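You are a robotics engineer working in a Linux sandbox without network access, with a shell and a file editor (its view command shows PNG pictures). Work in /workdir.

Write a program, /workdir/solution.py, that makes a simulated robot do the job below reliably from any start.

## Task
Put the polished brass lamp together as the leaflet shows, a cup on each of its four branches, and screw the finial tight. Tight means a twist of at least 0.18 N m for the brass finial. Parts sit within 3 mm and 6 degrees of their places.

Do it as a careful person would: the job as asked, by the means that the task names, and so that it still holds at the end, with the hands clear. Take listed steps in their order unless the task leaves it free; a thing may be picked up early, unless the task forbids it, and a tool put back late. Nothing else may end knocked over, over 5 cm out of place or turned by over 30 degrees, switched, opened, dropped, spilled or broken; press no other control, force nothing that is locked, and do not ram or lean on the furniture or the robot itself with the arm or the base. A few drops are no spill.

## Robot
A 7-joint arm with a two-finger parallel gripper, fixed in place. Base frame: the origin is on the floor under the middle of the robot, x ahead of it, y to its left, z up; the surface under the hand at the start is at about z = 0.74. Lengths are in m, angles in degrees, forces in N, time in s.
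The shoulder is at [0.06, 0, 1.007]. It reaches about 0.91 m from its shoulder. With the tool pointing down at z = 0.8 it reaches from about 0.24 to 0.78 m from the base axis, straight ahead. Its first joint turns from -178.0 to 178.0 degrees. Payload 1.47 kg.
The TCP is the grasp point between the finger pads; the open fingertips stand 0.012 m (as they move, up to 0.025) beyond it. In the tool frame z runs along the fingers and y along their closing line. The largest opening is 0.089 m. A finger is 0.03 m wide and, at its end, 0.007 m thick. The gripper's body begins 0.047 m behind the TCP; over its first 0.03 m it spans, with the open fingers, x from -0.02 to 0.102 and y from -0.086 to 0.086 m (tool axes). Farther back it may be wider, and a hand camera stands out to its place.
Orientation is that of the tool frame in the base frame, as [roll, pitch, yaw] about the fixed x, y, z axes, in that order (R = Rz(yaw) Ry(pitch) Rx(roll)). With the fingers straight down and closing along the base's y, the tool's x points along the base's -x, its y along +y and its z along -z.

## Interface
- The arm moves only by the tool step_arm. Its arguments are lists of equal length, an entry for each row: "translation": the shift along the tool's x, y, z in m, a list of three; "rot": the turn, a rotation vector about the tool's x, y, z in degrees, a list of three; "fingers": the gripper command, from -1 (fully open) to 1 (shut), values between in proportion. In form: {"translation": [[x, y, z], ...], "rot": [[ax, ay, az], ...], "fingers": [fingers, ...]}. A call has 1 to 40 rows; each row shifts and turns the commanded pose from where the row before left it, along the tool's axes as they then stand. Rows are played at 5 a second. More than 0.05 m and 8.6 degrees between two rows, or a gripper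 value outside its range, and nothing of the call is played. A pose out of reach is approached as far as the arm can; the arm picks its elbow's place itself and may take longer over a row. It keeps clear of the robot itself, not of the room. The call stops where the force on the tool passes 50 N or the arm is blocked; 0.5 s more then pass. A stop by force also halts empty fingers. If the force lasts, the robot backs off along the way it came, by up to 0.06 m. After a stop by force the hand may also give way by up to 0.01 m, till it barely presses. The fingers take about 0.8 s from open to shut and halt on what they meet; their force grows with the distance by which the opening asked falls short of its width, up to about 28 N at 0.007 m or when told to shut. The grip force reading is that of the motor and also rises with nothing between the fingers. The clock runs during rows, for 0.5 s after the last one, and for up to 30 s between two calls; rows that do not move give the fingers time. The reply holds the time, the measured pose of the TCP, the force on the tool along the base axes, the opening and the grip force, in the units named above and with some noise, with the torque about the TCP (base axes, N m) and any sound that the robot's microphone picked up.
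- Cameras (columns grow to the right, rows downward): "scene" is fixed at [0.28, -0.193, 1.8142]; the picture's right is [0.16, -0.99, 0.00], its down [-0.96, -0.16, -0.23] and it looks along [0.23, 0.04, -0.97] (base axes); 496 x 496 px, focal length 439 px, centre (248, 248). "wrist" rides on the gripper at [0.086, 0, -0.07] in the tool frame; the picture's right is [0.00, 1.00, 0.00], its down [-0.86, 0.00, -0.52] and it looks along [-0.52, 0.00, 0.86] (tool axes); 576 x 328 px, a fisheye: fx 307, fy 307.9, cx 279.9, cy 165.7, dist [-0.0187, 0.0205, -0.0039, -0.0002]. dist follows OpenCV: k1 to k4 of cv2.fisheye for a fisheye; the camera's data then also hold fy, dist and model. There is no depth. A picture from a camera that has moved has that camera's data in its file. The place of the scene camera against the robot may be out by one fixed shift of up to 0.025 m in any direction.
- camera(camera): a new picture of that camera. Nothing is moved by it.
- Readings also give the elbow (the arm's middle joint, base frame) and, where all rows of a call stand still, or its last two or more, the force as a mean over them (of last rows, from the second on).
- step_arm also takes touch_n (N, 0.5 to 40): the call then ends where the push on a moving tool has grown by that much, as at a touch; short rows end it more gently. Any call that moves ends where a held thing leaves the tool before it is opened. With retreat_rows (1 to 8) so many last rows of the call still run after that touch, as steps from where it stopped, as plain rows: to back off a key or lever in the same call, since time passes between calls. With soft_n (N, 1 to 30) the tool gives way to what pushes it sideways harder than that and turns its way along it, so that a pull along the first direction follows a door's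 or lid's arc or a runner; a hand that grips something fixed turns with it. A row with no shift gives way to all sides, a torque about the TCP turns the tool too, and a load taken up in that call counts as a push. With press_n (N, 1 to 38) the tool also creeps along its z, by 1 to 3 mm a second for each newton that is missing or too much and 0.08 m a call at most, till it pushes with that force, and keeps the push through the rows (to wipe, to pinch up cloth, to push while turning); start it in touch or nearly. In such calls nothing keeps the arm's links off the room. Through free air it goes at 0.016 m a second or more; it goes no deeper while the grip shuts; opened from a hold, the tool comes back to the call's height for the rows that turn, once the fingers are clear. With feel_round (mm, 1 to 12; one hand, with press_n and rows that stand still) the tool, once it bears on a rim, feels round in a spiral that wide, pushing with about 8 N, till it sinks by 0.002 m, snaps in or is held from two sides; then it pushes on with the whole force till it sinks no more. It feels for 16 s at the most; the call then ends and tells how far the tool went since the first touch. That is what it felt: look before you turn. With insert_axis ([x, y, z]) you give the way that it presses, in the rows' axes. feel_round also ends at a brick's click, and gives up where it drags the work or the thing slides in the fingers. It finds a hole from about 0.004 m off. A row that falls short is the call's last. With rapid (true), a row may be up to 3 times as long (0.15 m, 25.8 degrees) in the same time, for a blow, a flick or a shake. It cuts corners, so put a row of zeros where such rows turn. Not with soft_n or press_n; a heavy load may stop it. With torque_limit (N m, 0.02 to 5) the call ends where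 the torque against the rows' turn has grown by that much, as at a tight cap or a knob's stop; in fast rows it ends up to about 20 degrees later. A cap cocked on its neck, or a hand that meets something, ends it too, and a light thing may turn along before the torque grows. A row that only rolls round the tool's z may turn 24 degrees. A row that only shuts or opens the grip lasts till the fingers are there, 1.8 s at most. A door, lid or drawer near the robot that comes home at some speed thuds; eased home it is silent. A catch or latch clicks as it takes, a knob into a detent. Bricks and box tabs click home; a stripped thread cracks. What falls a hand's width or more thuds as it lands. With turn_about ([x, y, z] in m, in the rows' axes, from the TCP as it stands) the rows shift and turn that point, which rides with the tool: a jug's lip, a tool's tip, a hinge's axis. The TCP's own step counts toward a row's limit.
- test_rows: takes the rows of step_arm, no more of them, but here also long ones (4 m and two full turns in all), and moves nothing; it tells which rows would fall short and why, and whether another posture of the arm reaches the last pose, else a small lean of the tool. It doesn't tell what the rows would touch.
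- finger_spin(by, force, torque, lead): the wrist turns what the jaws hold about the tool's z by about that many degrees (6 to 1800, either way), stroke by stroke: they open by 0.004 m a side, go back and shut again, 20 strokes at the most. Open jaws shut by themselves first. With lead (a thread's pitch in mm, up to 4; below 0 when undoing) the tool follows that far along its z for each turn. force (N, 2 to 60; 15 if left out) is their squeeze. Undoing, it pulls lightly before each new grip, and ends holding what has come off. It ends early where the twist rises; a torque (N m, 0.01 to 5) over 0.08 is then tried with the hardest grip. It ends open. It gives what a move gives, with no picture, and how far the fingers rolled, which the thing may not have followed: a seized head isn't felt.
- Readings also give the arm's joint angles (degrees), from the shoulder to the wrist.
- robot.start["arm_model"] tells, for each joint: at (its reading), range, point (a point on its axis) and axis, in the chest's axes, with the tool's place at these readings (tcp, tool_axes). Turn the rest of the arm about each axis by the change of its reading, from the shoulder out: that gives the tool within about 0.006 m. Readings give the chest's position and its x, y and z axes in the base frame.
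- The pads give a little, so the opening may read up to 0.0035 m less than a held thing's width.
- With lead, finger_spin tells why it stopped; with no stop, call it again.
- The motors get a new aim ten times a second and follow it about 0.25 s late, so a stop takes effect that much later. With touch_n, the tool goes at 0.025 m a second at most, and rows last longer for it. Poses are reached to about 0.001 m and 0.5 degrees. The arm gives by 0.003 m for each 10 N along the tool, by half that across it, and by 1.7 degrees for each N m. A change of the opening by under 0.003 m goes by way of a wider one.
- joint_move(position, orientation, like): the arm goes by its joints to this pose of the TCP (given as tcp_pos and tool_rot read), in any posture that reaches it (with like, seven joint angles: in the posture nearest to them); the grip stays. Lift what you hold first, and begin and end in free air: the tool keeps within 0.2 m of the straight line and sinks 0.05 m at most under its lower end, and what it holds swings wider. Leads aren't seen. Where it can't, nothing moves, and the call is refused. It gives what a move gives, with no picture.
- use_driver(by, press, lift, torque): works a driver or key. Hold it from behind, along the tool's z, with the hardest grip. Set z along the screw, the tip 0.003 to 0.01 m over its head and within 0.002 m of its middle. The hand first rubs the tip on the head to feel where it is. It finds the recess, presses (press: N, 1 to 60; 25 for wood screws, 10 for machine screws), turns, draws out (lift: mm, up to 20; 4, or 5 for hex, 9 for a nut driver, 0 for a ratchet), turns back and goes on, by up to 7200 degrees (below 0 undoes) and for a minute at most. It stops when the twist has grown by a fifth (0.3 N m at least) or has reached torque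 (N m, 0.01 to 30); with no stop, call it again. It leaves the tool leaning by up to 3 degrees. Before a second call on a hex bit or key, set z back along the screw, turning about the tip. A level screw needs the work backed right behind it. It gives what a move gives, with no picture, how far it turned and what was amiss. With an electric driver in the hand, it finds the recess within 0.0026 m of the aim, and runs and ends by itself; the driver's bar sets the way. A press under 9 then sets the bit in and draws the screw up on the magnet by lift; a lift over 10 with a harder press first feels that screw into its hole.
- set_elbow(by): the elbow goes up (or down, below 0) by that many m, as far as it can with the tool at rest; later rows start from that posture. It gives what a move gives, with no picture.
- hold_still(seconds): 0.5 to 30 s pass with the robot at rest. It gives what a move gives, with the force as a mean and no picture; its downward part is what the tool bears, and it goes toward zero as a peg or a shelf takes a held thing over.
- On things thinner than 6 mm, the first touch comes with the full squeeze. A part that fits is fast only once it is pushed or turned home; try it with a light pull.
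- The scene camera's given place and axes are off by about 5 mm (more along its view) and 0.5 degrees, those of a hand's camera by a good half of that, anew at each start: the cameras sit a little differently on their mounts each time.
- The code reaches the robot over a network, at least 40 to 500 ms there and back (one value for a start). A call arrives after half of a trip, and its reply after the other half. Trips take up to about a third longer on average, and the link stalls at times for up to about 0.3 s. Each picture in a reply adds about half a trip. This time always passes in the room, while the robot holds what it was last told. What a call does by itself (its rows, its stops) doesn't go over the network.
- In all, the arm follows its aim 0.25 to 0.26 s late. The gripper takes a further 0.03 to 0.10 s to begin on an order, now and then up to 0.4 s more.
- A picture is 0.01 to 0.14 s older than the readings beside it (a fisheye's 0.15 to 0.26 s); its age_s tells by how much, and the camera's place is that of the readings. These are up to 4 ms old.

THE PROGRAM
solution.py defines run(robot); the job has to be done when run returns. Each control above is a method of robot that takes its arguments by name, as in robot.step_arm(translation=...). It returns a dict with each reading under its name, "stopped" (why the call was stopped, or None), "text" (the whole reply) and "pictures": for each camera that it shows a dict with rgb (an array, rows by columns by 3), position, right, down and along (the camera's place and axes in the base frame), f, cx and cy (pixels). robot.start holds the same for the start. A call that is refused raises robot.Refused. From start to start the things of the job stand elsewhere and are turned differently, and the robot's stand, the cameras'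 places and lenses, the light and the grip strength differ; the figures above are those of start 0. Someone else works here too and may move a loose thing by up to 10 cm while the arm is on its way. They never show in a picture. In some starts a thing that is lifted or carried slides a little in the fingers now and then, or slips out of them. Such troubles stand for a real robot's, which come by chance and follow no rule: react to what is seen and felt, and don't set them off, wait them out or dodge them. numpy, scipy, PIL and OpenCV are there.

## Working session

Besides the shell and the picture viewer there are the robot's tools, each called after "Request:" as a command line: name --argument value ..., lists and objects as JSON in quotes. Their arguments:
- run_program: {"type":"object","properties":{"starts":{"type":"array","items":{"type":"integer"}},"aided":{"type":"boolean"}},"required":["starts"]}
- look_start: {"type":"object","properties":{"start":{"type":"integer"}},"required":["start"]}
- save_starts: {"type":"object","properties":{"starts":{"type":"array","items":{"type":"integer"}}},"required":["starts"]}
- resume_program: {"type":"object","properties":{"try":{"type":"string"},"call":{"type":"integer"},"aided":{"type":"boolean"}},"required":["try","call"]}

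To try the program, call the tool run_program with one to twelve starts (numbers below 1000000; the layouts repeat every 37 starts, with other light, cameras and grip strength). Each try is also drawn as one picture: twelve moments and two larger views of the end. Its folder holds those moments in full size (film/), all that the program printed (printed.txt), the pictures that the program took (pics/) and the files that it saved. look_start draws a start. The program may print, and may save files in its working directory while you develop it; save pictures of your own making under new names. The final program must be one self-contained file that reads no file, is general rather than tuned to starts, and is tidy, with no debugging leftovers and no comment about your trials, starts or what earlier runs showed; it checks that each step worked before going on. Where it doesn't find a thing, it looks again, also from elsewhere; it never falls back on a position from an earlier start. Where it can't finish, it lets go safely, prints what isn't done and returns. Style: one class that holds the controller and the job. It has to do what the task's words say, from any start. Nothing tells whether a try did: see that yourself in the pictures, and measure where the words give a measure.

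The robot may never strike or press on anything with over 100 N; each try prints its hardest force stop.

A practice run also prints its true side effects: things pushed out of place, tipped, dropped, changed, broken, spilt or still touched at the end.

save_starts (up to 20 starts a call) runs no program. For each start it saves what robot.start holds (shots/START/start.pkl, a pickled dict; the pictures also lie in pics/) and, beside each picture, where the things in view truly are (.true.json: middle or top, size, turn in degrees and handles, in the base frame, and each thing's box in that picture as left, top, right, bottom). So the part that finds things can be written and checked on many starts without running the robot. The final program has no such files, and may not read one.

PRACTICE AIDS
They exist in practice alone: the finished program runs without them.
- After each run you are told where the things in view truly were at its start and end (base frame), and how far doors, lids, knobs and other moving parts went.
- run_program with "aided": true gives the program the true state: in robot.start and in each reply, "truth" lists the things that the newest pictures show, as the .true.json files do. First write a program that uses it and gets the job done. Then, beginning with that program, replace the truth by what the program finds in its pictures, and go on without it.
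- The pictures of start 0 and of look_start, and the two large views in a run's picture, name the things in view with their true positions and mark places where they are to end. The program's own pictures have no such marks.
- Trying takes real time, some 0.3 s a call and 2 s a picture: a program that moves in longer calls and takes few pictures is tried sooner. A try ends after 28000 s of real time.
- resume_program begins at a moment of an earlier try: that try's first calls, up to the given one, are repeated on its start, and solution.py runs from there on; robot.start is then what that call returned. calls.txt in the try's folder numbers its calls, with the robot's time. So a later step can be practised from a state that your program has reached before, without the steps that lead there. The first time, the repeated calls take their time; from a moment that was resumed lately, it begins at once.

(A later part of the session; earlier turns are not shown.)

```bash
cd /workdir/w/src; cat a_geometry.py b_shapes.py c_parts.py
```

```text
"""Assemble the brass lamp: find the parts with the hand camera, stack them on the rod,
plug in the branches, screw the finial tight and set a cup on each branch.

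Poses are 4 x 4 matrices in the base frame, lengths are in m (shape tables: mm), angles in degrees.
"""
import itertools
import time
from types import SimpleNamespace as Record

import cv2
import numpy as np
from scipy import ndimage
from scipy.optimize import linear_sum_assignment
from scipy.spatial import ConvexHull, cKDTree
from scipy.spatial.transform import Rotation

MM = 0.001
X, Y, Z = np.eye(3)


# ---------------------------------------------------------------- geometry

def norm(v):
    return np.sqrt(dot(v, v))


def unit(v):
    return v / np.maximum(norm(v), 1e-12)[..., None]


def dot(a, b):
    return np.einsum('...i,...i->...', a, b)


def wrap(angle):
    return (angle + 180) % 360 - 180


def heading(v):
    return np.degrees(np.arctan2(v[1], v[0]))


def pose(rotation=np.eye(3), place=(0, 0, 0)):
    T = np.eye(4)
    T[:3, :3], T[:3, 3] = rotation, place
    return T


def shift(by):
    return pose(place=by)


def turn(axis, angle=1.0, about=(0, 0, 0)):
    """Rotation by the vector axis * angle about a point."""
    R = cv2.Rodrigues(np.radians(np.asarray(axis, float) * angle))[0]
    return pose(R, about - R @ about)


def inverse(T):
    return pose(T[:3, :3].T, -T[:3, :3].T @ T[:3, 3])


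def apply(T, points):
    return np.asarray(points) @ T[:3, :3].T + T[:3, 3]


def rotation_vector(R):
    return Rotation.from_matrix(R[:3, :3]).as_rotvec(degrees=True)


def apart(A, B):
    """Distance and angle between two poses."""
    cosine = (np.sum(A[:3, :3] * B[:3, :3]) - 1) / 2
    return norm(A[:3, 3] - B[:3, 3]), np.degrees(np.arccos(np.clip(cosine, -1, 1)))


def lean(T):
    """Angle between a pose's z axis and the vertical."""
    return np.degrees(np.arccos(np.clip(T[2, 2], -1, 1)))


def without(things, gone):
    return [thing for thing in things if all(thing is not g for g in gone)]


# ---------------------------------------------------------------- shapes

def loft(loops):
    """Closed surface through a row of loops (mm): its triangles, and its edges as
    rows of start, end and the normals of the two faces that meet there."""
    v = np.asarray(loops, float) * MM
    v = np.concatenate([0 * v[:1] + v[0].mean(0), v, 0 * v[:1] + v[-1].mean(0)])
    w = np.roll(v, -1, 1)
    n = unit(np.cross(w[1:] - v[:-1], v[1:] - w[:-1]))
    faces = np.concatenate([np.stack([v[:-1], w[:-1], w[1:]], 2), np.stack([v[:-1], w[1:], v[1:]], 2)])
    edges = np.concatenate([np.stack([v[1:-1], w[1:-1], n[:-1], n[1:]], 2),
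                            np.stack([v[:-1], v[1:], n, np.roll(n, 1, 1)], 2)])
    return Record(faces=faces.reshape(-1, 3, 3), edges=edges.reshape(-1, 4, 3))


def lathe(profile, sides=32):
    """Body of revolution about z from (radius, height) pairs."""
    a = np.arange(sides) * 2 * np.pi / sides
    grow = 1 + (np.pi / sides) ** 2 / 3
    return loft([np.c_[r * grow * np.cos(a), r * grow * np.sin(a), z + 0 * a] for r, z in profile])


def box(x, y, z):
    return loft([[(x[0], y[0], h), (x[1], y[0], h), (x[1], y[1], h), (x[0], y[1], h)] for h in z])


def band(stations, half):
    """Flat bar in the x-z plane from rows of x, z of its upper and x, z of its lower edge."""
    return loft([[(c, -half, d), (c, half, d), (a, half, b), (a, -half, b)] for a, b, c, d in stations])


def placed(mesh, T):
    edges = mesh.edges @ T[:3, :3].T
    edges[:, :2] += T[:3, 3]
    return Record(faces=apply(T, mesh.faces), edges=edges)


def joined(meshes):
    return Record(faces=np.concatenate([m.faces for m in meshes]), edges=np.concatenate([m.edges for m in meshes]))


def assembly(parts):
    return joined([placed(part.kind.mesh, part.pose) for part in parts])


def cloud(mesh, spacing):
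    """Points spread over a mesh's surface."""
    sides = mesh.faces[:, 1:] - mesh.faces[:, :1]
    area = norm(np.cross(sides[:, 0], sides[:, 1])) / 2
    rng = np.random.default_rng(0)
    which = rng.choice(len(area), int(6 * area.sum() / spacing ** 2) + 1, p=area / area.sum())
    uv = rng.random((len(which), 2))
    uv = np.where(uv.sum(1, keepdims=True) > 1, 1 - uv, uv)
    points = np.r_[mesh.edges[:, 0], mesh.faces[which, 0] + np.einsum('nk,nki->ni', uv, sides[which])]
    return points[np.unique(np.round(points / spacing), axis=0, return_index=True)[1]]


# ---------------------------------------------------------------- the things of the job

def make_kind(mesh, rests, grips=(), round=True, rises=(0,)):
    """A kind of part. Rests are the ways it lies still, rises the heights over the table at which it may do so."""
    corners = mesh.edges[:, 0]
    middle = (corners.min(0) + corners.max(0)) / 2
    rests = [R @ shift(-middle) for R in rests]
    rests = [shift(-Z * apply(R, corners)[:, 2].min()) @ R for R in rests]
    return Record(mesh=mesh, points=cloud(mesh, 1.5 * MM), shell=cloud(mesh, 3.5 * MM), middle=middle, rests=rests,
                  radius=max(norm(apply(R, corners)[:, :2]).max() for R in rests), height=corners[:, 2].max(),
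                  weight=8.3e4 * np.linalg.det(mesh.faces).sum() / 6, grips=grips, round=round, rises=rises)


def make_grip(width, contact, depth, closing=Y, cost=0, play=12):
    """Where the pads meet a part, how wide it is there, how far the fingertips go past that point,
    and by how much the open fingers are wider (mm). Grips with a cost only serve to move a part on the table."""
    return Record(width=width * MM, opened=(width + play) * MM, contact=np.multiply(contact, MM), depth=depth * MM,
                  closing=closing, cost=cost)


def turned_part(profile, width, contact, depth, lying=(), bore=4.7, sides=32, marks=()):
    """A round part with a bore, gripped across a width at the height of contact."""
    radius, top = profile[-1]
    hole = [(bore, top), (bore, top - 8)] if radius > 10 else []
    mesh = joined([lathe([(bore, 8), (bore, 0), *profile, *hole], sides), *marks])
    return make_kind(mesh, [turn(Y, a) for a in (0, *lying, 180)], [make_grip(width, contact * Z, depth)])


def branch_part():
    """A branch: the origin is where its peg leaves the shoulder, and x points to the cup's pin."""
    arm = band([(-3, 5.1, 7.6, 5.1), (-2.4, 9.1, 8.9, 5.8), (5.7, 16, 13.3, 9.4), (13, 20.5, 17.3, 11.5),
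                (21.9, 22.3, 21.9, 12.3), (30.9, 20.8, 26.9, 11.7), (38.4, 15.7, 31.3, 8.8), (43.1, 8.4, 34.6, 3.5),
                (46.4, 2.5, 39.1, -3.9), (52.1, -2.1, 46.9, -10.5), (58.2, -4.4, 56.2, -14.1),
                (64.5, -4.8, 65.8, -14.6), (70, -3.6, 74.5, -12.5), (72.6, -1.8, 80.6, -8.7),
                (73, -0.7, 82.8, -4.5), (73.1, 0.7, 82.8, 0.7)], 3.24)
    knob = placed(lathe([(7.15, -3.24), (7.15, 3.24)], 20), shift(np.array([26.9, 0, 27]) * MM) @ turn(X, 90))
    peg = loft([[(-w, -w, z), (w, -w, z), (w, w, z), (-w, w, z)] for w, z in [(2.4, -18.1), (3.5, -16.4), (3.5, 0.5)]])
    plate = lathe([(5.7, 0), (10, 4.9), (10.5, 5.9), (2.9, 6.1), (2.9, 13.5), (1.2, 17)], 20)
    mesh = joined([arm, knob, peg, box((-4.7, 8.1), (-4.65, 4.65), (0, 5.4)), placed(plate, shift(CUP_SEAT * [1, 0, 0]))])
    rests = [turn(Y, 4.2), turn(Y, -3.5) @ turn(X, 90.7), turn(Y, -3.5) @ turn(X, -90.7)]
    grips = [make_grip(6.5, (24, 0, 19), 11), make_grip(21, (77.9, 0, 5.5), 7, X, 0.5, 8),
             make_grip(11.5, (39, 0, 5), 4, turn(Y, -37)[:3, 0], 1), make_grip(22.5, (25, 0, 23), 4, Z, 1),
             make_grip(10.5, (9.5, 0, 12.7), 4, turn(Y, -130)[:3, 0], 1.5)]
    return make_kind(mesh, rests, grips, round=False, rises=(0, 0.008, 0.016, 0.028))


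TABLE = 0.74
FOOT_TOP, ROD_TOP = 34 * MM, 245 * MM
SOCKET, PEG, PIN = 18.5 * MM, 18.1 * MM, 11 * MM
CUP_SEAT = np.array([77.9, 0, 6]) * MM
KINDS = {
    'foot': make_kind(lathe([(74.3, 0), (74.8, 6.6), (71.4, 9.3), (65.2, 12.5), (44.3, 18.5), (37.3, 24.3), (21.5, 29.2),
                         (19, 34.2), (3.8, 34), (3.8, 243), (3, 245)], 64), [pose()]),
    'vase stem': turned_part([(16.9, 0), (17.2, 4), (11.6, 7.4), (20.2, 16.6), (21.2, 21.7), (19.9, 27.9), (11, 40.5),
                              (15.1, 46)], 42.5, 21.7, 14, lying=(78, 103)),
    'collar': turned_part([(19.9, 0), (27.7, 4.3), (28, 11.9), (15.7, 16)], 56, 8, 7, lying=(88,)),
    'large dish': turned_part([(31, 0), (55.1, 6.6), (66.3, 15.2), (60.5, 16.5), (58, 12), (54, 9), (45, 7), (13.4, 4.9),
                               (11.7, 22.9), (12.6, 26)], 26, 19, 7.5, sides=64),
    'beaded stem': turned_part([(11.9, 0), (16.2, 7.9), (15.9, 11), (10.2, 19.3), (16.2, 27.8), (15.9, 31.3), (12.1, 38)],
                               32.5, 29, 12, lying=(90,)),
    'branch ring': turned_part([(23.1, 0), (28.8, 2.9), (27.1, 10.4), (28.8, 15.6), (27, 20)], 57, 10, 8.5, lying=(90,),
                               marks=[placed(box((14.8, 22.2), (-3.7, 3.7), (19, 20.05)), turn(Z, a)) for a in range(0, 360, 90)]),
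    'branch': branch_part(),
    'slim stem': turned_part([(11.8, 0), (12.1, 3.8), (8.9, 6.3), (8.7, 23.6), (11.3, 26.9), (12.1, 30)],
                             24, 28.5, 7.5, lying=(90,)),
    'small dish': turned_part([(19.7, 0), (32.3, 6.1), (39, 12.7), (40, 15.7), (36.2, 15.7), (34, 10), (30, 6.5), (13.3, 5),
                               (11.7, 17.3), (12.6, 20)], 25.5, 15, 7, sides=48),
    'finial': turned_part([(13.6, 0), (14, 15.3), (8.4, 19.2), (15.4, 26.7), (16.1, 32.8), (13.6, 39.8), (4.2, 52), (1.8, 60)],
                          32, 31, 14, lying=(86,), bore=4),
    'cup': turned_part([(8.9, 0), (11.1, 1.7), (7.1, 8), (7.7, 12.3), (18, 17.7), (20.2, 21.6), (22.6, 28.2), (23.1, 29),
                        (20.4, 29), (16, 21), (8, 19)], 46, 28.5, 15, lying=(65.6,), bore=3.5),
}
RACK_SOCKETS = np.array([(-31.5, y, 32) for y in (-69, -23, 23, 69)]) * MM
RACK = joined([box((-65, 65), (-95, 95), (0, 10)), box((-43, -20), (-95, 95), (9, 32)), box((21, 42), (-95, 95), (9, 17))])
LEAFLET = loft([[(0, y, 0), (139, y, 265), (192, y, 0)] for y in (-211, 211)])
ROBOT_BASE = placed(lathe([(65, 0), (65, 330)]), shift([0.06, 0, TABLE]))
STEPS = ['vase stem', 'collar', 'large dish', 'beaded stem', 'branch ring', *['branch'] * 4,
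         'slim stem', 'small dish', 'finial', *['cup'] * 4]
```

```bash
cd /workdir/w/src; cat g_plan.py f_arm.py
```

```text
# ---------------------------------------------------------------- planning

SLIDING_PITCHES = (-42, -49)


def make_hold(kind, grip, in_tool):
    """A part in the fingers: its pose in the tool frame, and the room that the hand takes up."""
    boxes = hand_boxes(grip.width, grip.opened)
    return Record(kind=kind, grip=grip, pose=in_tool, boxes=boxes, corners=hand_corners(boxes))


def pitch(hold):
    """How far the hand leans over the upright part; the camera is on top where it is positive."""
    return np.degrees(np.arctan2(hold.pose[0, 2], -hold.pose[2, 2]))


def pitched(hold, angle):
    """The hold after the hand has pivoted about the pads' contact to a pitch."""
    return make_hold(hold.kind, hold.grip, turn(Y, pitch(hold) - angle, apply(hold.pose, hold.grip.contact)) @ hold.pose)


def tool_at(hold, goal, above):
    """The tool pose that has the held part a height above its goal."""
    return shift(Z * above) @ goal.base.pose @ goal.offset @ inverse(hold.pose)


def pivot_height(hold, goal):
    """The lowest height over its seat at which the rod, sticking through a part, is still short of the palm."""
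    return goal.travel - hold.grip.contact[2] - apply(hold.pose, hold.grip.contact)[2] - 0.047 + 15 * MM


def rise(tool, points, level):
    """Poses from a tool pose (left out) upward until points that ride with the tool are all above a level."""
    by = max(level - apply(tool, points)[:, 2].min(), 0)
    return [within_reach(T) for T in straight(tool, shift(Z * by) @ tool, 0.03)]


def laden(hold):
    return np.r_[hold.corners, apply(hold.pose, hold.kind.shell)]


def way_out(tool, hold):
    """Poses that draw the open fingers off a part and above whatever stands on the table."""
    back = tool @ shift(-Z * 0.04)
    return straight(tool, back, 0.02) + rise(back, hold.corners, TABLE + 0.068)


def route_cost(world, tools, hold, loaded=False):
    """Cost of passing through tool poses; infinite where they are out of reach or too near anything."""
    gap = 1
    for tool in tools:
        gap = min(gap, hand_gap(tool, hold.boxes, world.points))
        if loaded:
            gap = min(gap, world.tree.query(apply(tool @ hold.pose, hold.kind.shell[::3]), distance_upper_bound=0.02)[0].min() - 2 * MM)
        if gap < 1.5 * MM or apply(tool, hold.corners)[:, 2].min() < TABLE + 0.8 * MM:
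            return np.inf
    strain, _, bones = postures(world.arm, tools)
    if arm_gap(bones, world.tree) < 5 * MM:
        return np.inf
    return strain.max() + 1.5 * max(1 - gap / 0.008, 0) ** 2


def grasp_options(part):
    """Cost, grip and tool poses (the firmest first) for each direction from which a part may be taken."""
    axis = part.pose[:3, 2]
    for grip in part.kind.grips:
        if not part.kind.round:
            lines = [part.pose[:3, :3] @ grip.closing]
        elif abs(axis[2]) > 0.8:
            lines = [unit(np.cross(axis, turn(Z, a)[:3, 0])) for a in range(0, 180, 15)]
        else:
            lines = [unit(np.cross(axis, Z))]
        for y in (sign * line for line in lines for sign in (1, -1) if abs(line[2]) < 0.5):
            z = unit(y[2] * y - Z)
            square = pose(np.transpose([np.cross(y, z), y, z]), apply(part.pose, grip.contact))
            for tilt in (0, 10, -10, 20, -20, 28, -28, 35, -35, 42, -42, 50, 58):
                tools = [(extra + 1.5 * (1 - share), square @ turn(Y, tilt)
                          @ shift([(side if tilt >= 0 else -side) * MM, 0, max(share * grip.depth, 2.5 * MM) - fingertip(grip.width)]))
                         for share in (1, 0.75, 0.55, 0.4) for extra, side in ((0, 0), (0.3, 8), (0.3, -8))]
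                blind = not part.kind.round and square[:3, 0] @ part.pose[:3, 0] < -0.7
                yield grip.cost + abs(tilt) / 100 + (tilt / 50) ** 2 + 0.7 * blind, grip, tools


def grasps(world, part):
    """The grasps that fit between a part's neighbours and are within reach, the best first."""
    near = world.points[norm(world.points - part.pose[:3, 3]) < 0.3]
    own, found = apply(part.pose, part.kind.points[::2]), []
    for cost, grip, tools in grasp_options(part):
        hold = make_hold(part.kind, grip, None)
        for extra, tool in tools:
            if (apply(tool, hold.corners)[:, 2].min() > TABLE + 0.9 * MM and hand_gap(tool, hold.boxes, own) > 0.3 * MM
                    and (gap := hand_gap(tool, hold.boxes, near)) > 1.5 * MM):
                hold.pose = inverse(tool) @ part.pose
                found.append(Record(tool=tool, hold=hold, cost=cost + extra + max(1 - gap / 0.008, 0) + abs(polar(tool)[5]) / 500))
                break
    for grasp, strain in zip(found, postures(world.arm, [g.tool for g in found])[0] if found else []):
        grasp.cost += strain + sum(2 for T in world.failed if np.less(apart(T, grasp.tool), (0.03, 25)).all())
    return sorted((g for g in found if g.cost < np.inf), key=lambda g: g.cost)


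def plan_placing(world, hold, goals):
    """The best way to bring a held part to one of some goals and get the hand clear again, or None."""
    options = [Record(goal=goal, pitch=angle, last=pitched(hold, angle) if angle else hold, cost=goal.cost + 0.4 * bool(angle))
               for goal in goals for angle in (None, *goal.pitches) if lean(hold.pose) > 180 - goal.lean_limit and not (goal.travel and hold.grip.cost)]
    options = [o for o in options if hand_gap(tool_at(o.last, o.goal, 0), hold.boxes, world.points) > 1.5 * MM]
    if not options:
        return None
    seats = [tool_at(o.last, o.goal, 0) for o in options]
    for option, seat, strain in zip(options, seats, postures(world.arm, seats)[0]):
        option.cost += abs(polar(seat)[5]) / 500 + ((180 - lean(seat)) / 90) ** 2
        option.least = option.cost + strain
    best = None
    for option in sorted(options, key=lambda o: o.least)[:12]:
        if option.least > (best.cost - 0.1 if best else 1e9):
            break
        goal, last = option.goal, option.last
        standoff, seat = tool_at(hold, goal, goal.travel + goal.standoff), tool_at(last, goal, 0)
        option.way_in = rise(standoff, laden(hold), world.level)[::-1] + [standoff]
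        level = max(pivot_height(hold, goal), 0) if option.pitch else 0
        turning = [tool_at(pitched(hold, a), goal, level) for a in np.linspace(pitch(hold), pitch(last), 5)]
        out = way_out(seat, hold)
        down = straight(standoff, turning[0], 0.02) + turning + straight(turning[-1], seat, 0.03)
        option.cost += max(route_cost(world, option.way_in, hold, True),
                           route_cost(world, down + out + rise(out[-1], hold.corners, world.level), hold))
        if option.cost < (best.cost if best else np.inf):
            best = option
    return best


def plan_transfer(world, part, goals):
    """The best grasp of a part from which it can be brought to one of some goals, or None."""
    best, placings = None, {}
    for grasp in grasps(world, part):
        if best and grasp.cost > best.cost - 0.5:
            break
        hold = grasp.hold
        key = tuple(np.round(hold.pose[:3, 2 * part.kind.round:] * ([20] * (3 - 2 * part.kind.round) + [400])).flat)
        if key not in placings:
            placings[key] = plan_placing(world, hold, goals)
        if placings[key] is None or best and grasp.cost + placings[key].cost > best.cost:
            continue
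        out = way_out(grasp.tool, hold)
        grasp.way_in = rise(out[-1], hold.corners, world.level)[::-1] + out[-1:]
        lift = rise(grasp.tool, laden(hold), world.level)
        grasp.cost += placings[key].cost + 0.5 * max(route_cost(world, out + grasp.way_in, hold),
                                                     route_cost(world, lift[1:], hold, True))
        if grasp.cost < (best.cost if best else np.inf):
            best = grasp
    return best


def make_goal(base, offset, travel=0.0, standoff=0.03, pitches=(), lean_limit=180, cost=0):
    """A pose for a part, given relative to a base part; it is reached by a travel straight down."""
    return Record(base=base, offset=offset, travel=travel, standoff=standoff, pitches=pitches, lean_limit=lean_limit, cost=cost)


def lamp_goals(lamp, name):
    """The places on the lamp, as it stands, where a part of this name may go."""
    taken = [part.goal for part in lamp if part.name == name]
    if name == 'branch':
        ring = next(part for part in lamp if part.name == 'branch ring')
        sockets = [turn(Z, a) @ shift([SOCKET, 0, 0.02]) for a in range(0, 360, 90)]
        return [make_goal(ring, socket, PEG, 0.045) for socket in sockets if not any(np.allclose(socket, g.offset) for g in taken)]
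    yaws = [turn(Z, a) for a in range(0, 360, 15)]
    if name == 'cup':
        return [make_goal(part, shift(CUP_SEAT) @ yaw, PIN, 0.04) for part in lamp
                if part.name == 'branch' and not any(g.base is part for g in taken) for yaw in yaws]
    seat = FOOT_TOP + sum(KINDS[n].height for n in STEPS[:STEPS.index(name)] if n != 'branch')
    limits = {'lean_limit': 4} if name == 'finial' else {'pitches': SLIDING_PITCHES}
    radial = heading(lamp[0].pose[:3, 3] - SHOULDER)
    return [make_goal(lamp[0], shift(Z * seat) @ yaw, ROD_TOP - seat, 0.02, **limits,
                      cost=(name == 'branch ring') * (((heading(yaw[:, 0]) - radial) % 90 - 45) / 45) ** 2) for yaw in yaws]


def lamp_to_come(lamp, name):
    """The lamp as it will stand once the parts of a name are on it, with its crown at two turns."""
    parts = list(lamp)
    for step in STEPS[len(lamp) - 1:STEPS.index(name) + STEPS.count(name)]:
        goal = lamp_goals(parts, step)[0]
        parts.append(Record(name=step, kind=KINDS[step], goal=goal, pose=goal.base.pose @ goal.offset))
    return parts + [Record(kind=part.kind, pose=turn(Z, 45, lamp[0].pose[:3, 3]) @ part.pose)
                    for part in parts[len(lamp):] if part.name in ('branch', 'cup')]


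def table_goals(world, outline, rest):
    """Free places within an outline on the table where a part may be left at rest, its top away from the robot."""
    spots = level_grid(np.arange(0, 0.7, 0.02), np.arange(-0.6, 0.7, 0.02), TABLE).reshape(-1, 3)
    spots = spots[(spots[:, :2] @ outline[:, :2].T + outline[:, 2] < -0.02).all(1)]
    room = cKDTree(world.points[:, :2]).query(spots[:, :2])[0]
    cost = np.clip(0.13 - room, 0, 1) * 20 + (norm((spots - SHOULDER)[:, :2]) - 0.43) ** 2 * 60
    goals = []
    for _ in range(3):
        spot, yaws = spots[cost.argmin()], range(0, 360, 30)
        for T in (shift(spot) @ turn(Z, a) @ rest for a in yaws):
            goals.append(make_goal(Record(pose=T), pose(), cost=cost.min() + norm(T[:2, 2]) - T[:2, 2] @ unit(spot[:2])))
        cost[norm(spots - spot) < 0.08] = np.inf
    return goals


def make_world(arm, things, fixtures, failed=()):
    """What the hand must keep clear of, the level above all of it, and grasps that have not worked."""
    points = np.concatenate([apply(t.pose, t.kind.shell) for t in things] + fixtures)
    return Record(arm=arm, points=points, tree=cKDTree(points), level=points[:, 2].max() + 0.02, failed=failed)


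# ---------------------------------------------------------------- the hand and the arm

OPEN = 0.0886
SHOULDER = np.array([0.06, 0, 1.007])
EASY_RANGE = np.array([[-160, -105, -90, 36, -120, -60, -160], [160, 110, 90, 200, 120, 160, 160]])


def fingertip(width):
    """How far the fingertips stand beyond the TCP at an opening."""
    return 0.012 + 0.055 * (np.sqrt(1 - (0.6448 - (OPEN - width) / 0.11) ** 2) - 0.7643)


def finger_mesh(width):
    y, z = width / 2 / MM, fingertip(width) / MM
    finger = loft([[(-15.5, y, h), (15.5, y, h), (15.5, y + thick, h), (-15.5, y + thick, h)]
                   for h, thick in [(z - 65, 24), (z - 42, 13), (z - 22, 11), (z - 18, 7), (z - 1, 6.5)]])
    return joined([finger, placed(finger, turn(Z, 180))])


def hand_boxes(width, opened):
    """Boxes (low and high corner; y stands for both sides) that hold the hand while it goes between two openings."""
    y, wide, z = width / 2 / MM, opened / 2 / MM, fingertip(width) / MM
    return MM * np.array([[(-15.5, y + 1.5, z - 20), (15.5, wide + 7, z)],
                          [(-16, y + 1.5, z - 42), (16, wide + 13, z - 20)],
                          [(-20, y, -47), (20, wide + 28, z - 42)],
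                          [(-25, -99, -80), (25, max(wide + 47, 57), -42)],
                          [(-45, -99, -155), (45, max(wide + 47, 62), -62)],
                          [(-63, -99, -125), (0, 45, -75)],
                          [(20, -99, -135), (108, 28, -56)]])


def hand_corners(boxes):
    return np.array([c for low, high in boxes for c in itertools.product((low[0], high[0]), (-high[1], high[1]), (low[2], high[2]))])


def hand_gap(tool, boxes, points):
    """Distance from the hand to the nearest of some points."""
    x, y, z = tool[:3, :3].T @ points.T - (tool[:3, 3] @ tool[:3, :3])[:, None]
    y = abs(y)
    near = (x > -0.075) & (x < 0.12) & (y < 0.105) & (z > -0.165) & (z < 0.04)
    low, high = boxes.transpose(1, 2, 0)[..., None]
    squares = sum((np.clip(c[near], a, b) - c[near]) ** 2 for c, a, b in zip((x, y, z), low, high))
    return np.sqrt(squares.min(initial=1))


def arm_gap(bones, tree):
    """Distance from the forearm and the wrist, given by the points that join them, to the table and to a point tree."""
    points = np.linspace(bones[:, :-1], bones[:, 1:], 8).reshape(-1, 3)
    return min(points[:, 2].min() - TABLE, tree.query(points, distance_upper_bound=0.08)[0].min()) - 0.062


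def make_arm(start):
    """The arm's kinematics in the base frame."""
    model, chest = start['arm_model'], pose(np.transpose(start['chest axes']), start['chest position'])
    return Record(at=np.array(model['at']), limits=np.transpose(model['range']), points=apply(chest, model['point']),
                  axes=unit(model['axis'] @ chest[:3, :3].T), tool=chest @ pose(np.transpose(model['tool_axes']), model['tcp']))


def forward(arm, q):
    """Joint axes, points on them, and the tool's axes and place, for rows of joint angles."""
    R, p, axes, points = np.tile(np.eye(3), (len(q), 1, 1)), np.zeros((len(q), 3)), [], []
    for k in range(7):
        axes.append(R @ arm.axes[k])
        points.append(R @ arm.points[k] + p)
        by = Rotation.from_rotvec(axes[k] * np.radians(q[:, k:k + 1] - arm.at[k])).as_matrix()
        R, p = by @ R, points[k] + dot(by, (p - points[k])[:, None])
    return np.stack(axes, 1), np.stack(points, 1), R @ arm.tool[:3, :3], R @ arm.tool[:3, 3] + p


def postures(arm, tools):
    """Elbow-up postures for tool poses: their strain (infinite if out of reach), joint angles and outer bones."""
    tools = np.array(tools)
    q = np.array([[c[0], 20, 0, 100, 0, 60, -c[5]] for c in map(polar, tools)])
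    give = np.array([1, 1, 0.02, 1, 1, 1, 1])
    for _ in range(24):
        axes, points, R, p = forward(arm, q)
        twist = Rotation.from_matrix(tools[:, :3, :3] @ R.transpose(0, 2, 1)).as_rotvec()
        error = np.c_[tools[:, :3, 3] - p, 0.2 * twist]
        if norm(error).max() < MM:
            break
        J = np.concatenate([np.cross(axes, p[:, None] - points), 0.2 * axes], 2)
        pull = np.linalg.solve(J.transpose(0, 2, 1) @ (J * give[:, None]) + 1e-4 * np.eye(6), error[..., None])
        step = np.degrees(give * (J @ pull)[..., 0])
        q = np.clip(q + step / np.maximum(abs(step).max(1, keepdims=True) / 25, 1), *arm.limits)
    spare = np.minimum(q - EASY_RANGE[0], EASY_RANGE[1] - q).min(1)
    strain = (np.clip(30 - spare, 0, None) / 30) ** 2 + 0.5 * np.exp(-(q[:, 5] / 20) ** 2)
    back = tools[:, :3, 3, None] - tools[:, :3, 2, None] * [0.247, 0.15]
    return (np.where((norm(error) < MM) & (spare > 0), strain, np.inf), q,
            np.concatenate([points[:, [3, 5]], back.transpose(0, 2, 1)], 1))


def polar(T):
    """A tool pose as azimuth, radius and height about the shoulder, two tilts, and the spin about its own axis."""
    p = T[:3, 3] - SHOULDER
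    R = turn(Z, -heading(p))[:3, :3] @ T[:3, :3]
    tilt = unit(np.array([R[1, 2], -R[0, 2], 0])) * (180 - lean(R))
    return np.array([heading(p), norm(p[:2]), p[2], *tilt[:2], heading(turn(-tilt)[:3, :3] @ R[:, 0])])


def from_polar(azimuth, radius, height, roll, pitch, spin):
    return (shift(SHOULDER) @ turn(Z, azimuth) @ shift([radius, 0, height])
            @ turn([roll, pitch, 0]) @ turn(Z, spin) @ turn(X, 180))


def within_reach(T):
    """The pose itself, or the first one toward the robot that leaves the elbow bent."""
    for _ in range(40):
        wrist = T[:3, 3] - 0.247 * T[:3, 2] - SHOULDER
        along = wrist @ T[:3, 2]
        if np.hypot(along, norm(wrist - along * T[:3, 2]) - 0.076) < 0.632:
            break
        T = shift(-0.01 * unit(wrist * [1, 1, 0])) @ T
    return T


def straight(A, B, step=0.04, angle=7.0):
    """Poses from A (left out) to B along a line."""
    distance, between = apart(A, B)
    count = int(max(distance / step, between / angle)) + 1
    rotation = rotation_vector(inverse(A) @ B)
    return [shift(t * (B - A)[:3, 3]) @ A @ turn(rotation, t) for t in np.arange(1, count + 1) / count]


def swing(A, B):
    """Poses from A (left out) to B round the robot; the wrist never spins through its far side."""
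    a, b = polar(A), polar(B)
    count = int(max(abs(b - a) / (4, 0.03, 0.03, 5, 5, 7))) + 1
    return [within_reach(from_polar(*a + t * (b - a))) for t in np.arange(1, count) / count] + [B]
```

```bash
cd /workdir/w/src; cat h_job.py
```

```text
# ---------------------------------------------------------------- the job

class LampJob:
    """The robot's controller and the job. A step that did not work raises RuntimeError."""

    def __init__(self, robot):
        self.robot = robot
        self.arm = make_arm(robot.start)
        self.fingers = -1.0
        self.grey = None
        self.mount = np.zeros(7)
        self.lamp, self.loose, self.fixtures, self.failed = [], [], [], []
        self.outline = None
        self.held = None
        self.read(robot.start)

    # ------------------------------------------------------------ moving

    def read(self, reply):
        self.tool = pose(Rotation.from_euler('xyz', reply['tool_rot'], degrees=True).as_matrix(), reply['tcp_pos'])
        self.width, self.force, self.elbow = reply['grip_width'], np.array(reply['contact_force']), reply['elbow']
        return reply

    def play(self, steps, **options):
        """Play rows given as poses relative to the tool. Tells why they were stopped."""
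        reply = self.read(self.robot.step_arm(
            translation=[s[:3, 3].tolist() for s in steps], rot=[rotation_vector(s).tolist() for s in steps],
            fingers=[self.fingers] * len(steps), **options))
        if self.held and not self.holding():
            raise RuntimeError(f'the {self.held.name} has slipped out of the fingers')
        return reply['stopped'] or ''

    def move(self, poses, **options):
        """Take the tool through poses. False if a touch (touch_n) ended the move early."""
        end = poses[-1]
        while poses:
            path = [self.tool]
            for T in poses:
                path += straight(path[-1], T, 0.048, 8.4)
            played, poses = path[:41], path[41:]
            stop = self.play([inverse(a) @ b for a, b in zip(played, played[1:])], **options)
            if 'as much as was asked' in stop:
                return False
            if 'left the tool' in stop:
                poses = path[1 + np.argmin([np.dot(apart(self.tool, T), (200, 1)) for T in played[:-1]]):]
            elif stop:
                raise RuntimeError(stop)
        if np.greater(apart(self.tool, end), (0.02, 5)).any():
            raise RuntimeError('the arm fell short of its aim')
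        return True

    def trim(self, aim):
        """Take out what is left of the arm's error at a pose."""
        for _ in range(3):
            if np.less(apart(self.tool, aim), (0.35 * MM, 0.35)).all():
                break
            self.move([aim])

    def grip(self, width):
        self.fingers = float(np.clip(1 - 2 * width / OPEN, -1, 1))
        self.play([pose()])

    def holding(self):
        return self.held is not None and self.width > 0.5 * self.held.hold.grip.width

    def world(self, skip=None, lamp=None):
        return make_world(self.arm, without((lamp or self.lamp) + self.loose, [skip]), self.fixtures, self.failed)

    def climb(self):
        """Rise to the level at which the hand and its load are above everything."""
        points = laden(self.held.hold) if self.held else hand_corners(hand_boxes(0, self.width))
        self.move(rise(self.tool, points, self.world().level))
        sag = postures(self.arm, [self.tool])[2][0, 0, 2] - self.elbow[2]
        if sag > 0.025:
            self.read(self.robot.set_elbow(by=sag))

    def travel(self, way_in):
        self.climb()
        self.move(swing(self.tool, way_in[0]) + way_in[1:])

    def home(self):
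        """Rise high over the table and take up the plain elbow-up posture there."""
        self.move(straight(self.tool, within_reach(shift(Z * max(1.13 - self.tool[2, 3], 0)) @ self.tool)))
        azimuth = float(np.clip(polar(self.tool)[0], -52, 78))
        home = from_polar(azimuth, 0.46, 0.123, 0, 0, 0)
        self.read(self.robot.joint_move(position=home[:3, 3].tolist(), orientation=[180, 0, azimuth],
                                        like=postures(self.arm, [home])[1][0].tolist()))

    # ------------------------------------------------------------ seeing

    def picture(self):
        time.sleep(0.3)
        return self.robot.camera(camera='wrist')['pictures']['wrist'], placed(finger_mesh(self.width), self.tool)

    def view(self, picture, fingers):
        view = make_view(picture, self.grey, fingers)
        set_mount(view, self.mount)
        return view

    def look(self):
        return self.view(*self.picture())

    def tour(self, stations):
        """Views from a row of poses high over the table."""
        self.fingers, shots = -1.0, []
        for station in stations:
            self.move(swing(self.tool, within_reach(station)))
            shots.append(self.picture())
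        if self.grey is None:
            self.grey = table_colour([picture for picture, _ in shots])
        return [self.view(*shot) for shot in shots]

    def table_views(self, azimuths):
        """Views of the near part of the table on the way out and of the far part on the way back."""
        azimuths = sorted(azimuths, reverse=bool(polar(self.tool)[0] > np.mean(azimuths)))
        return self.tour([from_polar(a, 0.46, 0.083, 0, 0, 0) for a in azimuths]
                         + [from_polar(a, 0.52, 0.07, 0, -38, 0) for a in azimuths[::-1]])

    def lamp_views(self):
        """Views from all round the top of the lamp."""
        azimuth, radius = polar(self.lamp[0].pose)[:2]
        height = self.world().level + 0.02 - SHOULDER[2]
        spins = sorted((-135, -45, 45, 135), reverse=bool(polar(self.tool)[5] > 0))
        return self.tour([from_polar(azimuth, radius, height, 0, 0, spin) for spin in spins])

    def bodies(self, skip):
        """Faces of the lamp's parts and of the held one, which may hide others."""
        parts = without(self.lamp + ([self.held] if self.held else []), skip)
        return [apply(part.pose, part.kind.mesh.faces) for part in parts]

    def track(self, parts, views, slack, reaches=(9, 5, 3, 2)):
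        """Refit some parts of the lamp as one body. Tells how well and with how much edge the views bear them out."""
        mesh, others = assembly(parts), self.bodies(parts)
        T = fit(mesh, pose(), views, slack, reaches, others, pivot=parts[0].pose[:3, 3])
        for part in parts:
            part.pose = T @ part.pose
        return agreement(mesh, T, views, others)

    def crown(self):
        """The ring, which may turn on the rod, and what it carries."""
        return [part for part in self.lamp if part.name in ('branch ring', 'branch', 'cup')]

    def find_crown(self, views):
        """Find the crown at whatever turn it stands."""
        if crown := self.crown():
            mesh, others, centre = assembly(crown), self.bodies(crown), crown[0].pose[:3, 3]
            widest = 45 if len(crown) == 1 else 180
            angle = max(range(-widest, widest, 3),
                        key=lambda a: agreement(mesh, turn(Z, a, centre), views, others)[0] - abs(a) / 20000)
            for part in crown:
                part.pose = turn(Z, angle, centre) @ part.pose
            self.track(crown, views, (0.7, 0.7, 0.01, 0.01, 0.01, 3), (5, 3, 2))

    def find_lamp(self, views):
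        """Refit the lamp where it was or where a wide disc of brass is seen, whichever fits best."""
        results, poses = [], [part.pose for part in self.lamp]
        for place in [poses[0][:3, 3]] * bool(self.mount.any()) + list(large_discs(views)):
            for part, T in zip(self.lamp, poses):
                part.pose = shift(place - poses[0][:3, 3]) @ T
            close = best_views(views, place + 0.05 * Z)
            quality = self.track(self.lamp, close, (10, 10, 0.01, 0.01, 0.01, 0.01), (12, 8, 5, 3, 2))[0]
            results.append((quality, [part.pose for part in self.lamp]))
        quality, poses = max(results, key=lambda r: r[0])
        for part, T in zip(self.lamp, poses):
            part.pose = T
        if quality < 0.2:
            raise RuntimeError('the lamp is not to be seen')

    def calibrate(self, views):
        """Find how the camera sits on its mount, from views of the bare foot and its rod."""
        for reach in (12, 8, 5, 3, 2, 2):
            self.mount = calibrate(self.mount, [(self.lamp[0], views)], reach)
        for view in views:
            set_mount(view, self.mount)

    def survey(self, wide=False):
        """Find the lamp, the rack, the leaflet and every loose part."""
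        views = self.table_views(range(-65, 105, 21) if wide else range(-52, 79, 26))
        leaflet = find_leaflet(views)
        for view in views:
            cover(view, leaflet, 4)
        self.fixtures = [cloud(leaflet, 0.012), cloud(ROBOT_BASE, 0.02)]
        self.lamp = self.lamp or [Record(name='foot', kind=KINDS['foot'], pose=shift(Z * TABLE))]
        self.find_lamp(views)
        if not self.mount.any():
            self.calibrate(views + self.lamp_views())
        elif len(self.lamp) > 1:
            self.inspect()
        self.fixtures.append(cloud(find_rack(views), 4 * MM))
        for view in views:
            cover(view, assembly(self.lamp), 3)
        wanted = self.missing()
        self.loose = name_parts(list(find_parts(views, sorted(set(wanted)))), wanted)
        if self.outline is None and len(self.loose) > 3:
            self.outline = ConvexHull([part.pose[:2, 3] for part in self.loose]).equations

    def sight(self, part, reaches):
        """Refit a loose part in a new picture."""
        view, others = self.look(), self.bodies([])
        part.pose = settle(part.kind, part.pose, [view], others, reaches)
        if agreement(part.kind.mesh, part.pose, [view], others)[0] < 0.26:
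            raise RuntimeError(f'the {part.name} is not where it was seen')

    def find_in_hand(self, view):
        """Refit the held part. False if the view does not bear it out."""
        part = self.held
        part.pose, quality = refit_held(part.hold, self.tool, view, self.bodies([part]))
        part.hold.pose = inverse(self.tool) @ part.pose
        return quality > 0.2

    def sight_work(self, goal):
        """Refit the held part and the place on the lamp that it is to go to, in one picture."""
        view = self.look()
        held = self.find_in_hand(view)
        quality, length = self.track(self.lamp, [view], (3, 3, 0.01, 0.01, 0.01, 0.01))
        if quality < 0.2 and length > 300:
            raise RuntimeError('the lamp is not where it was seen')
        if goal.base is not self.lamp[0]:
            self.track(self.crown(), [view], (0.5, 0.5, 0.01, 0.01, 0.01, 1.5))
        if goal.base.name == 'branch':
            self.track([goal.base], [view], (0.3, 0.3, 0.3, 0.5, 0.7, 1.5), (4, 3, 2))
        return held

    def seated(self, part, views):
        """Whether the views show a part of the lamp in its place."""
        aim = part.goal.base.pose @ part.goal.offset
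        aim = aim @ turn(Z, heading((inverse(aim) @ part.pose)[:, 0]) * part.kind.round)
        part.pose = aim if part.kind.round else aim @ turn(Y, 3)
        quality, _ = self.track([part], views, (0.7, 0.7, 3, 2, 2, 3 if 'branch' in part.name else 0.05))
        part.seen = quality > 0.28 and np.less(apart(aim, part.pose), (3.5 * MM, 12 if 'branch' in part.name else 6)).all()
        if part.kind.round or not part.seen:
            part.pose = aim @ turn(Z, heading((inverse(aim) @ part.pose)[:, 0]))
        return part.seen

    def inspect(self):
        """Look the lamp over, and strike off the parts that are not in their places."""
        self.climb()
        views = self.lamp_views()
        self.track(self.lamp, views, (3, 3, 0.01, 0.01, 0.01, 0.01))
        self.find_crown(views)
        doubtful = [part for part in self.lamp[1:] if part.name in ('branch', 'cup') or not part.seen]
        gone = [part for part in doubtful if not self.seated(part, views)]
        self.lamp = without(self.lamp, gone + [part for part in self.lamp[1:] if any(part.goal.base is g for g in gone)])
        return not gone

    # ------------------------------------------------------------ handling

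    def pick(self, part, grasp):
        """Take a part by a planned grasp and lift it. False if a close look calls for a new plan."""
        hold = grasp.hold
        self.fingers = float(1 - 2 * hold.grip.opened / OPEN)
        self.travel(grasp.way_in)
        self.sight(part, (12, 8, 5, 3, 2))
        aim = part.pose @ inverse(hold.pose)
        if np.greater(apart(aim, grasp.tool), (0.008, 12)).any():
            return False
        self.failed.append(grasp.tool)
        if not self.move(way_out(aim, hold)[-2::-1] + [aim @ shift(-Z * 4 * MM)], touch_n=5):
            raise RuntimeError(f'the hand met something on its way to the {part.name}')
        self.sight(part, (6, 4, 3, 2))
        aim = part.pose @ inverse(hold.pose)
        self.trim(aim @ shift(-Z * 2 * MM))
        self.move([aim], touch_n=5)
        self.grip(0)
        in_tool = inverse(self.tool) @ part.pose
        hold.pose = shift(-Y * apply(in_tool, hold.grip.contact)) @ in_tool
        if not 0.85 * hold.grip.width - 2 * MM < self.width < hold.grip.width + 4.5 * MM:
            raise RuntimeError(f'the fingers did not close on the {part.name}')
        self.held, self.loose = part, without(self.loose, [part])
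        part.hold, part.goal, part.seen, part.origin = hold, None, False, part.pose
        self.move(straight(self.tool, shift(Z * 0.024) @ self.tool, 0.01))
        self.climb()
        if not self.find_in_hand(self.look()):
            raise RuntimeError(f'the {part.name} is not in the fingers as planned')
        self.failed.pop()
        return True

    def height_over(self, goal):
        """How far the held part is above its goal."""
        return self.tool[2, 3] - tool_at(self.held.hold, goal, 0)[2, 3]

    def engage(self, goal):
        """Bring the held part's hole or peg onto its mate, feeling for it where it does not go straight in."""
        hold, hover = self.held.hold, goal.travel + 4 * MM
        if not self.sight_work(goal):
            raise RuntimeError(f'the {self.held.name} is not in the fingers as it was')
        self.move([tool_at(hold, goal, goal.travel + 0.02)])
        if self.move(straight(self.tool, tool_at(hold, goal, hover), 5 * MM), touch_n=3):
            self.sight_work(goal)
            self.trim(tool_at(hold, goal, hover))
            self.move(straight(self.tool, shift(-Z * 11 * MM) @ self.tool, 3 * MM), touch_n=3)
        start = self.tool[:2, 3]
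        if self.height_over(goal) > goal.travel - 4 * MM:
            self.play([pose()] * 3, press_n=4, feel_round=3, insert_axis=(-self.tool[2, :3]).tolist())
        return self.height_over(goal) < goal.travel - 4 * MM and norm(self.tool[:2, 3] - start) < 5.5 * MM

    def lower(self, goal, height, touch):
        """Slide the held part down to a height over its goal, giving way to side forces, or until it bears."""
        line, stalls = self.tool[:2, 3], 0
        while (above := self.height_over(goal)) > height + 0.7 * MM and stalls < 2:
            side = self.force[:2]
            if norm(side) > 1.5:
                line = self.tool[:2, 3] + np.clip(side * 0.2 * MM, -MM, MM)
            near = above < 0.012
            aim = tool_at(self.held.hold, goal, height if near else max(height, above - 0.03, 0.008))
            aim[:2, 3] = line
            free = self.move(straight(self.tool, aim, 2.5 * MM if near else 0.01), touch_n=touch)
            if not free and self.height_over(goal) < 3 * MM:
                break
            stalls += self.height_over(goal) > above - MM

    def pivot(self, goal, last):
        """Swing the hand about the pads to a pitch while the rod holds the part upright, so that the rod passes the palm."""
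        hold = self.held.hold
        level = max(pivot_height(hold, goal), 0)
        self.lower(goal, level, 12)
        if (short := level - self.height_over(goal)) > 3 * MM:
            self.move([shift(Z * short) @ self.tool])
        contact, axis = apply(self.tool @ hold.pose, hold.grip.contact), self.tool[:3, 1]
        angle = last - pitch(hold)
        beyond = angle + np.sign(angle) * (0.5 + np.degrees(1.8 * MM / hold.kind.height))
        angles = [*np.linspace(0, beyond, int(abs(beyond) / 4) + 2)[1:], angle]
        self.move([turn(axis, a, contact) @ self.tool for a in angles])
        self.held.hold = pitched(hold, last)

    def tighten(self):
        """Screw the finial down until it takes the twist."""
        for _ in range(6):
            reply = self.read(self.robot.finger_spin(by=1800, force=20, torque=0.3, lead=1.25))
            print(reply['text'][reply['text'].index('chest axes'):], reply['stopped'], list(reply), self.tool[2, 3])
            if 'twist' in reply['text']:
                return
        raise RuntimeError('the finial does not get tight')

    def let_go(self):
        """Open the fingers and draw the hand back."""
        part, self.held = self.held, None
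        part.pose = self.tool @ part.hold.pose
        self.grip(part.hold.grip.opened)
        self.move(straight(self.tool, self.tool @ shift(-Z * 0.04), 0.02))
        return part

    def set_on_table(self, goal):
        part = self.held
        self.find_in_hand(self.look())
        self.trim(tool_at(part.hold, goal, 0.016))
        self.lower(goal, -0.012, 2 + part.kind.weight)
        self.loose.append(self.let_go())
        part.pose = rested(part.kind, part.pose)

    def set_on_lamp(self, goal, last_pitch):
        part = self.held
        part.goal, on_rod = goal, goal.base is self.lamp[0]
        for _ in range(3):
            if self.engage(goal):
                if on_rod:
                    break
                self.lower(goal, -7 * MM, 4 + part.kind.weight)
                if abs(self.height_over(goal)) < 3.5 * MM:
                    break
            self.move(straight(self.tool, shift(Z * (goal.travel + goal.standoff - self.height_over(goal))) @ self.tool, 0.01))
        else:
            raise RuntimeError(f'the {part.name} does not go on')
        try:
            if last_pitch:
                self.pivot(goal, last_pitch)
            if on_rod:
                self.lower(goal, -7 * MM, 4 + part.kind.weight)
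            if part.name == 'finial':
                self.tighten()
        finally:
            self.lamp.append(self.let_go())
            part.pose[:3, 3] = (goal.base.pose @ goal.offset)[:3, 3]
        if not self.seated(part, [self.look()]) and not self.inspect():
            raise RuntimeError(f'the {part.name} is not seen in its place')

    def place(self, placing):
        """Bring the held part to the goal of a planned placing and leave it there."""
        self.travel(placing.way_in)
        if placing.goal.travel:
            self.set_on_lamp(placing.goal, placing.pitch)
        else:
            self.set_on_table(placing.goal)

    def put_down(self):
        """Leave the held part on the table: upright if the hand allows it, at worst where it was taken."""
        part, world = self.held, self.world()
        part.goal = None
        for rest in part.kind.rests:
            if placing := plan_placing(world, part.hold, table_goals(world, self.outline, rest)):
                return self.place(placing)
        goal = make_goal(Record(pose=part.origin), pose())
        self.place(Record(goal=goal, way_in=rise(tool_at(part.hold, goal, 0.03), laden(part.hold), world.level)[::-1]))

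    # ------------------------------------------------------------ the steps

    def missing(self):
        names = list(STEPS)
        for part in self.lamp[1:]:
            names.remove(part.name)
        return names

    def transfer(self, part, goals):
        """Set about bringing a part to one of some goals. False if there is no way to."""
        world = self.world(skip=part)
        grasp = plan_transfer(world, part, goals)
        if grasp and self.pick(part, grasp):
            if placing := plan_placing(world, part.hold, goals):
                self.place(placing)
            else:
                self.put_down()
        return grasp is not None

    def relocate(self, part):
        """Move a part to a free spot within easy reach, upright if that can be done."""
        part.moves = getattr(part, 'moves', 0) + 1
        world = self.world(part, lamp_to_come(self.lamp, 'cup'))
        rests = [rest for rest in part.kind.rests if lean(rest) < lean(part.pose) + 25]
        return part.moves < 4 and any(self.transfer(part, table_goals(world, self.outline, rest)) for rest in rests)

    def make_way(self):
        """Move the parts that the growing lamp would put out of reach."""
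        for part in [part for part in self.loose if part.name in STEPS[STEPS.index('branch'):]]:
            world = self.world(part, lamp_to_come(self.lamp, part.name))
            if not plan_transfer(world, part, [make_goal(Record(pose=part.pose), pose())]):
                self.relocate(part)

    def mount_part(self, name):
        """Put a part of this name on the lamp, or else move it or a neighbour so that this can be done."""
        parts = sorted((part for part in self.loose if part.name == name), key=lambda part: -norm(part.pose[:2, 3]))
        if not parts:
            raise RuntimeError(f'no {name} is to be seen')
        gaps = [(min(apart(other.pose, part.pose)[0] for part in parts), other) for other in self.loose if other.name]
        nearby = [other for gap, other in sorted(gaps, key=lambda g: g[0]) if gap < 0.17]
        if not (any(self.transfer(part, lamp_goals(self.lamp, name)) for part in parts) or any(map(self.relocate, nearby))):
            raise RuntimeError(f'there is no way to take the {name}')

    def clear_hand(self):
        """Get the hand empty and above everything."""
        if self.holding():
            self.climb()
            self.put_down()
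        elif self.held:
            part, self.held = self.held, None
            if part.goal:
                part.pose = part.goal.base.pose @ part.goal.offset
                self.lamp.append(part)
        if self.lamp and self.tool[2, 3] < 1.04:
            if self.fingers > 0.99:
                self.grip(self.width + 0.012)
            self.move(straight(self.tool, self.tool @ shift(-Z * 0.03), 0.02))
            self.climb()
        self.home()

    def run(self):
        troubles, known = 0, False
        for _ in range(70):
            try:
                if not known:
                    self.clear_hand()
                    if troubles > 6:
                        break
                    self.survey(wide=troubles % 2 == 0 and troubles > 0)
                    if len(self.crown()) < 2:
                        self.make_way()
                    known = True
                elif missing := self.missing():
                    self.mount_part(missing[0])
                    troubles *= len(self.missing()) == len(missing)
                elif known := self.inspect():
                    break
            except (RuntimeError, self.robot.Refused) as trouble:
                print('Trouble:', trouble)
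                troubles, known = troubles + 1, False
        print('Not done: ' + ', '.join(self.missing()) if self.missing() else 'The lamp is assembled.')


def run(robot):
    LampJob(robot).run()
```

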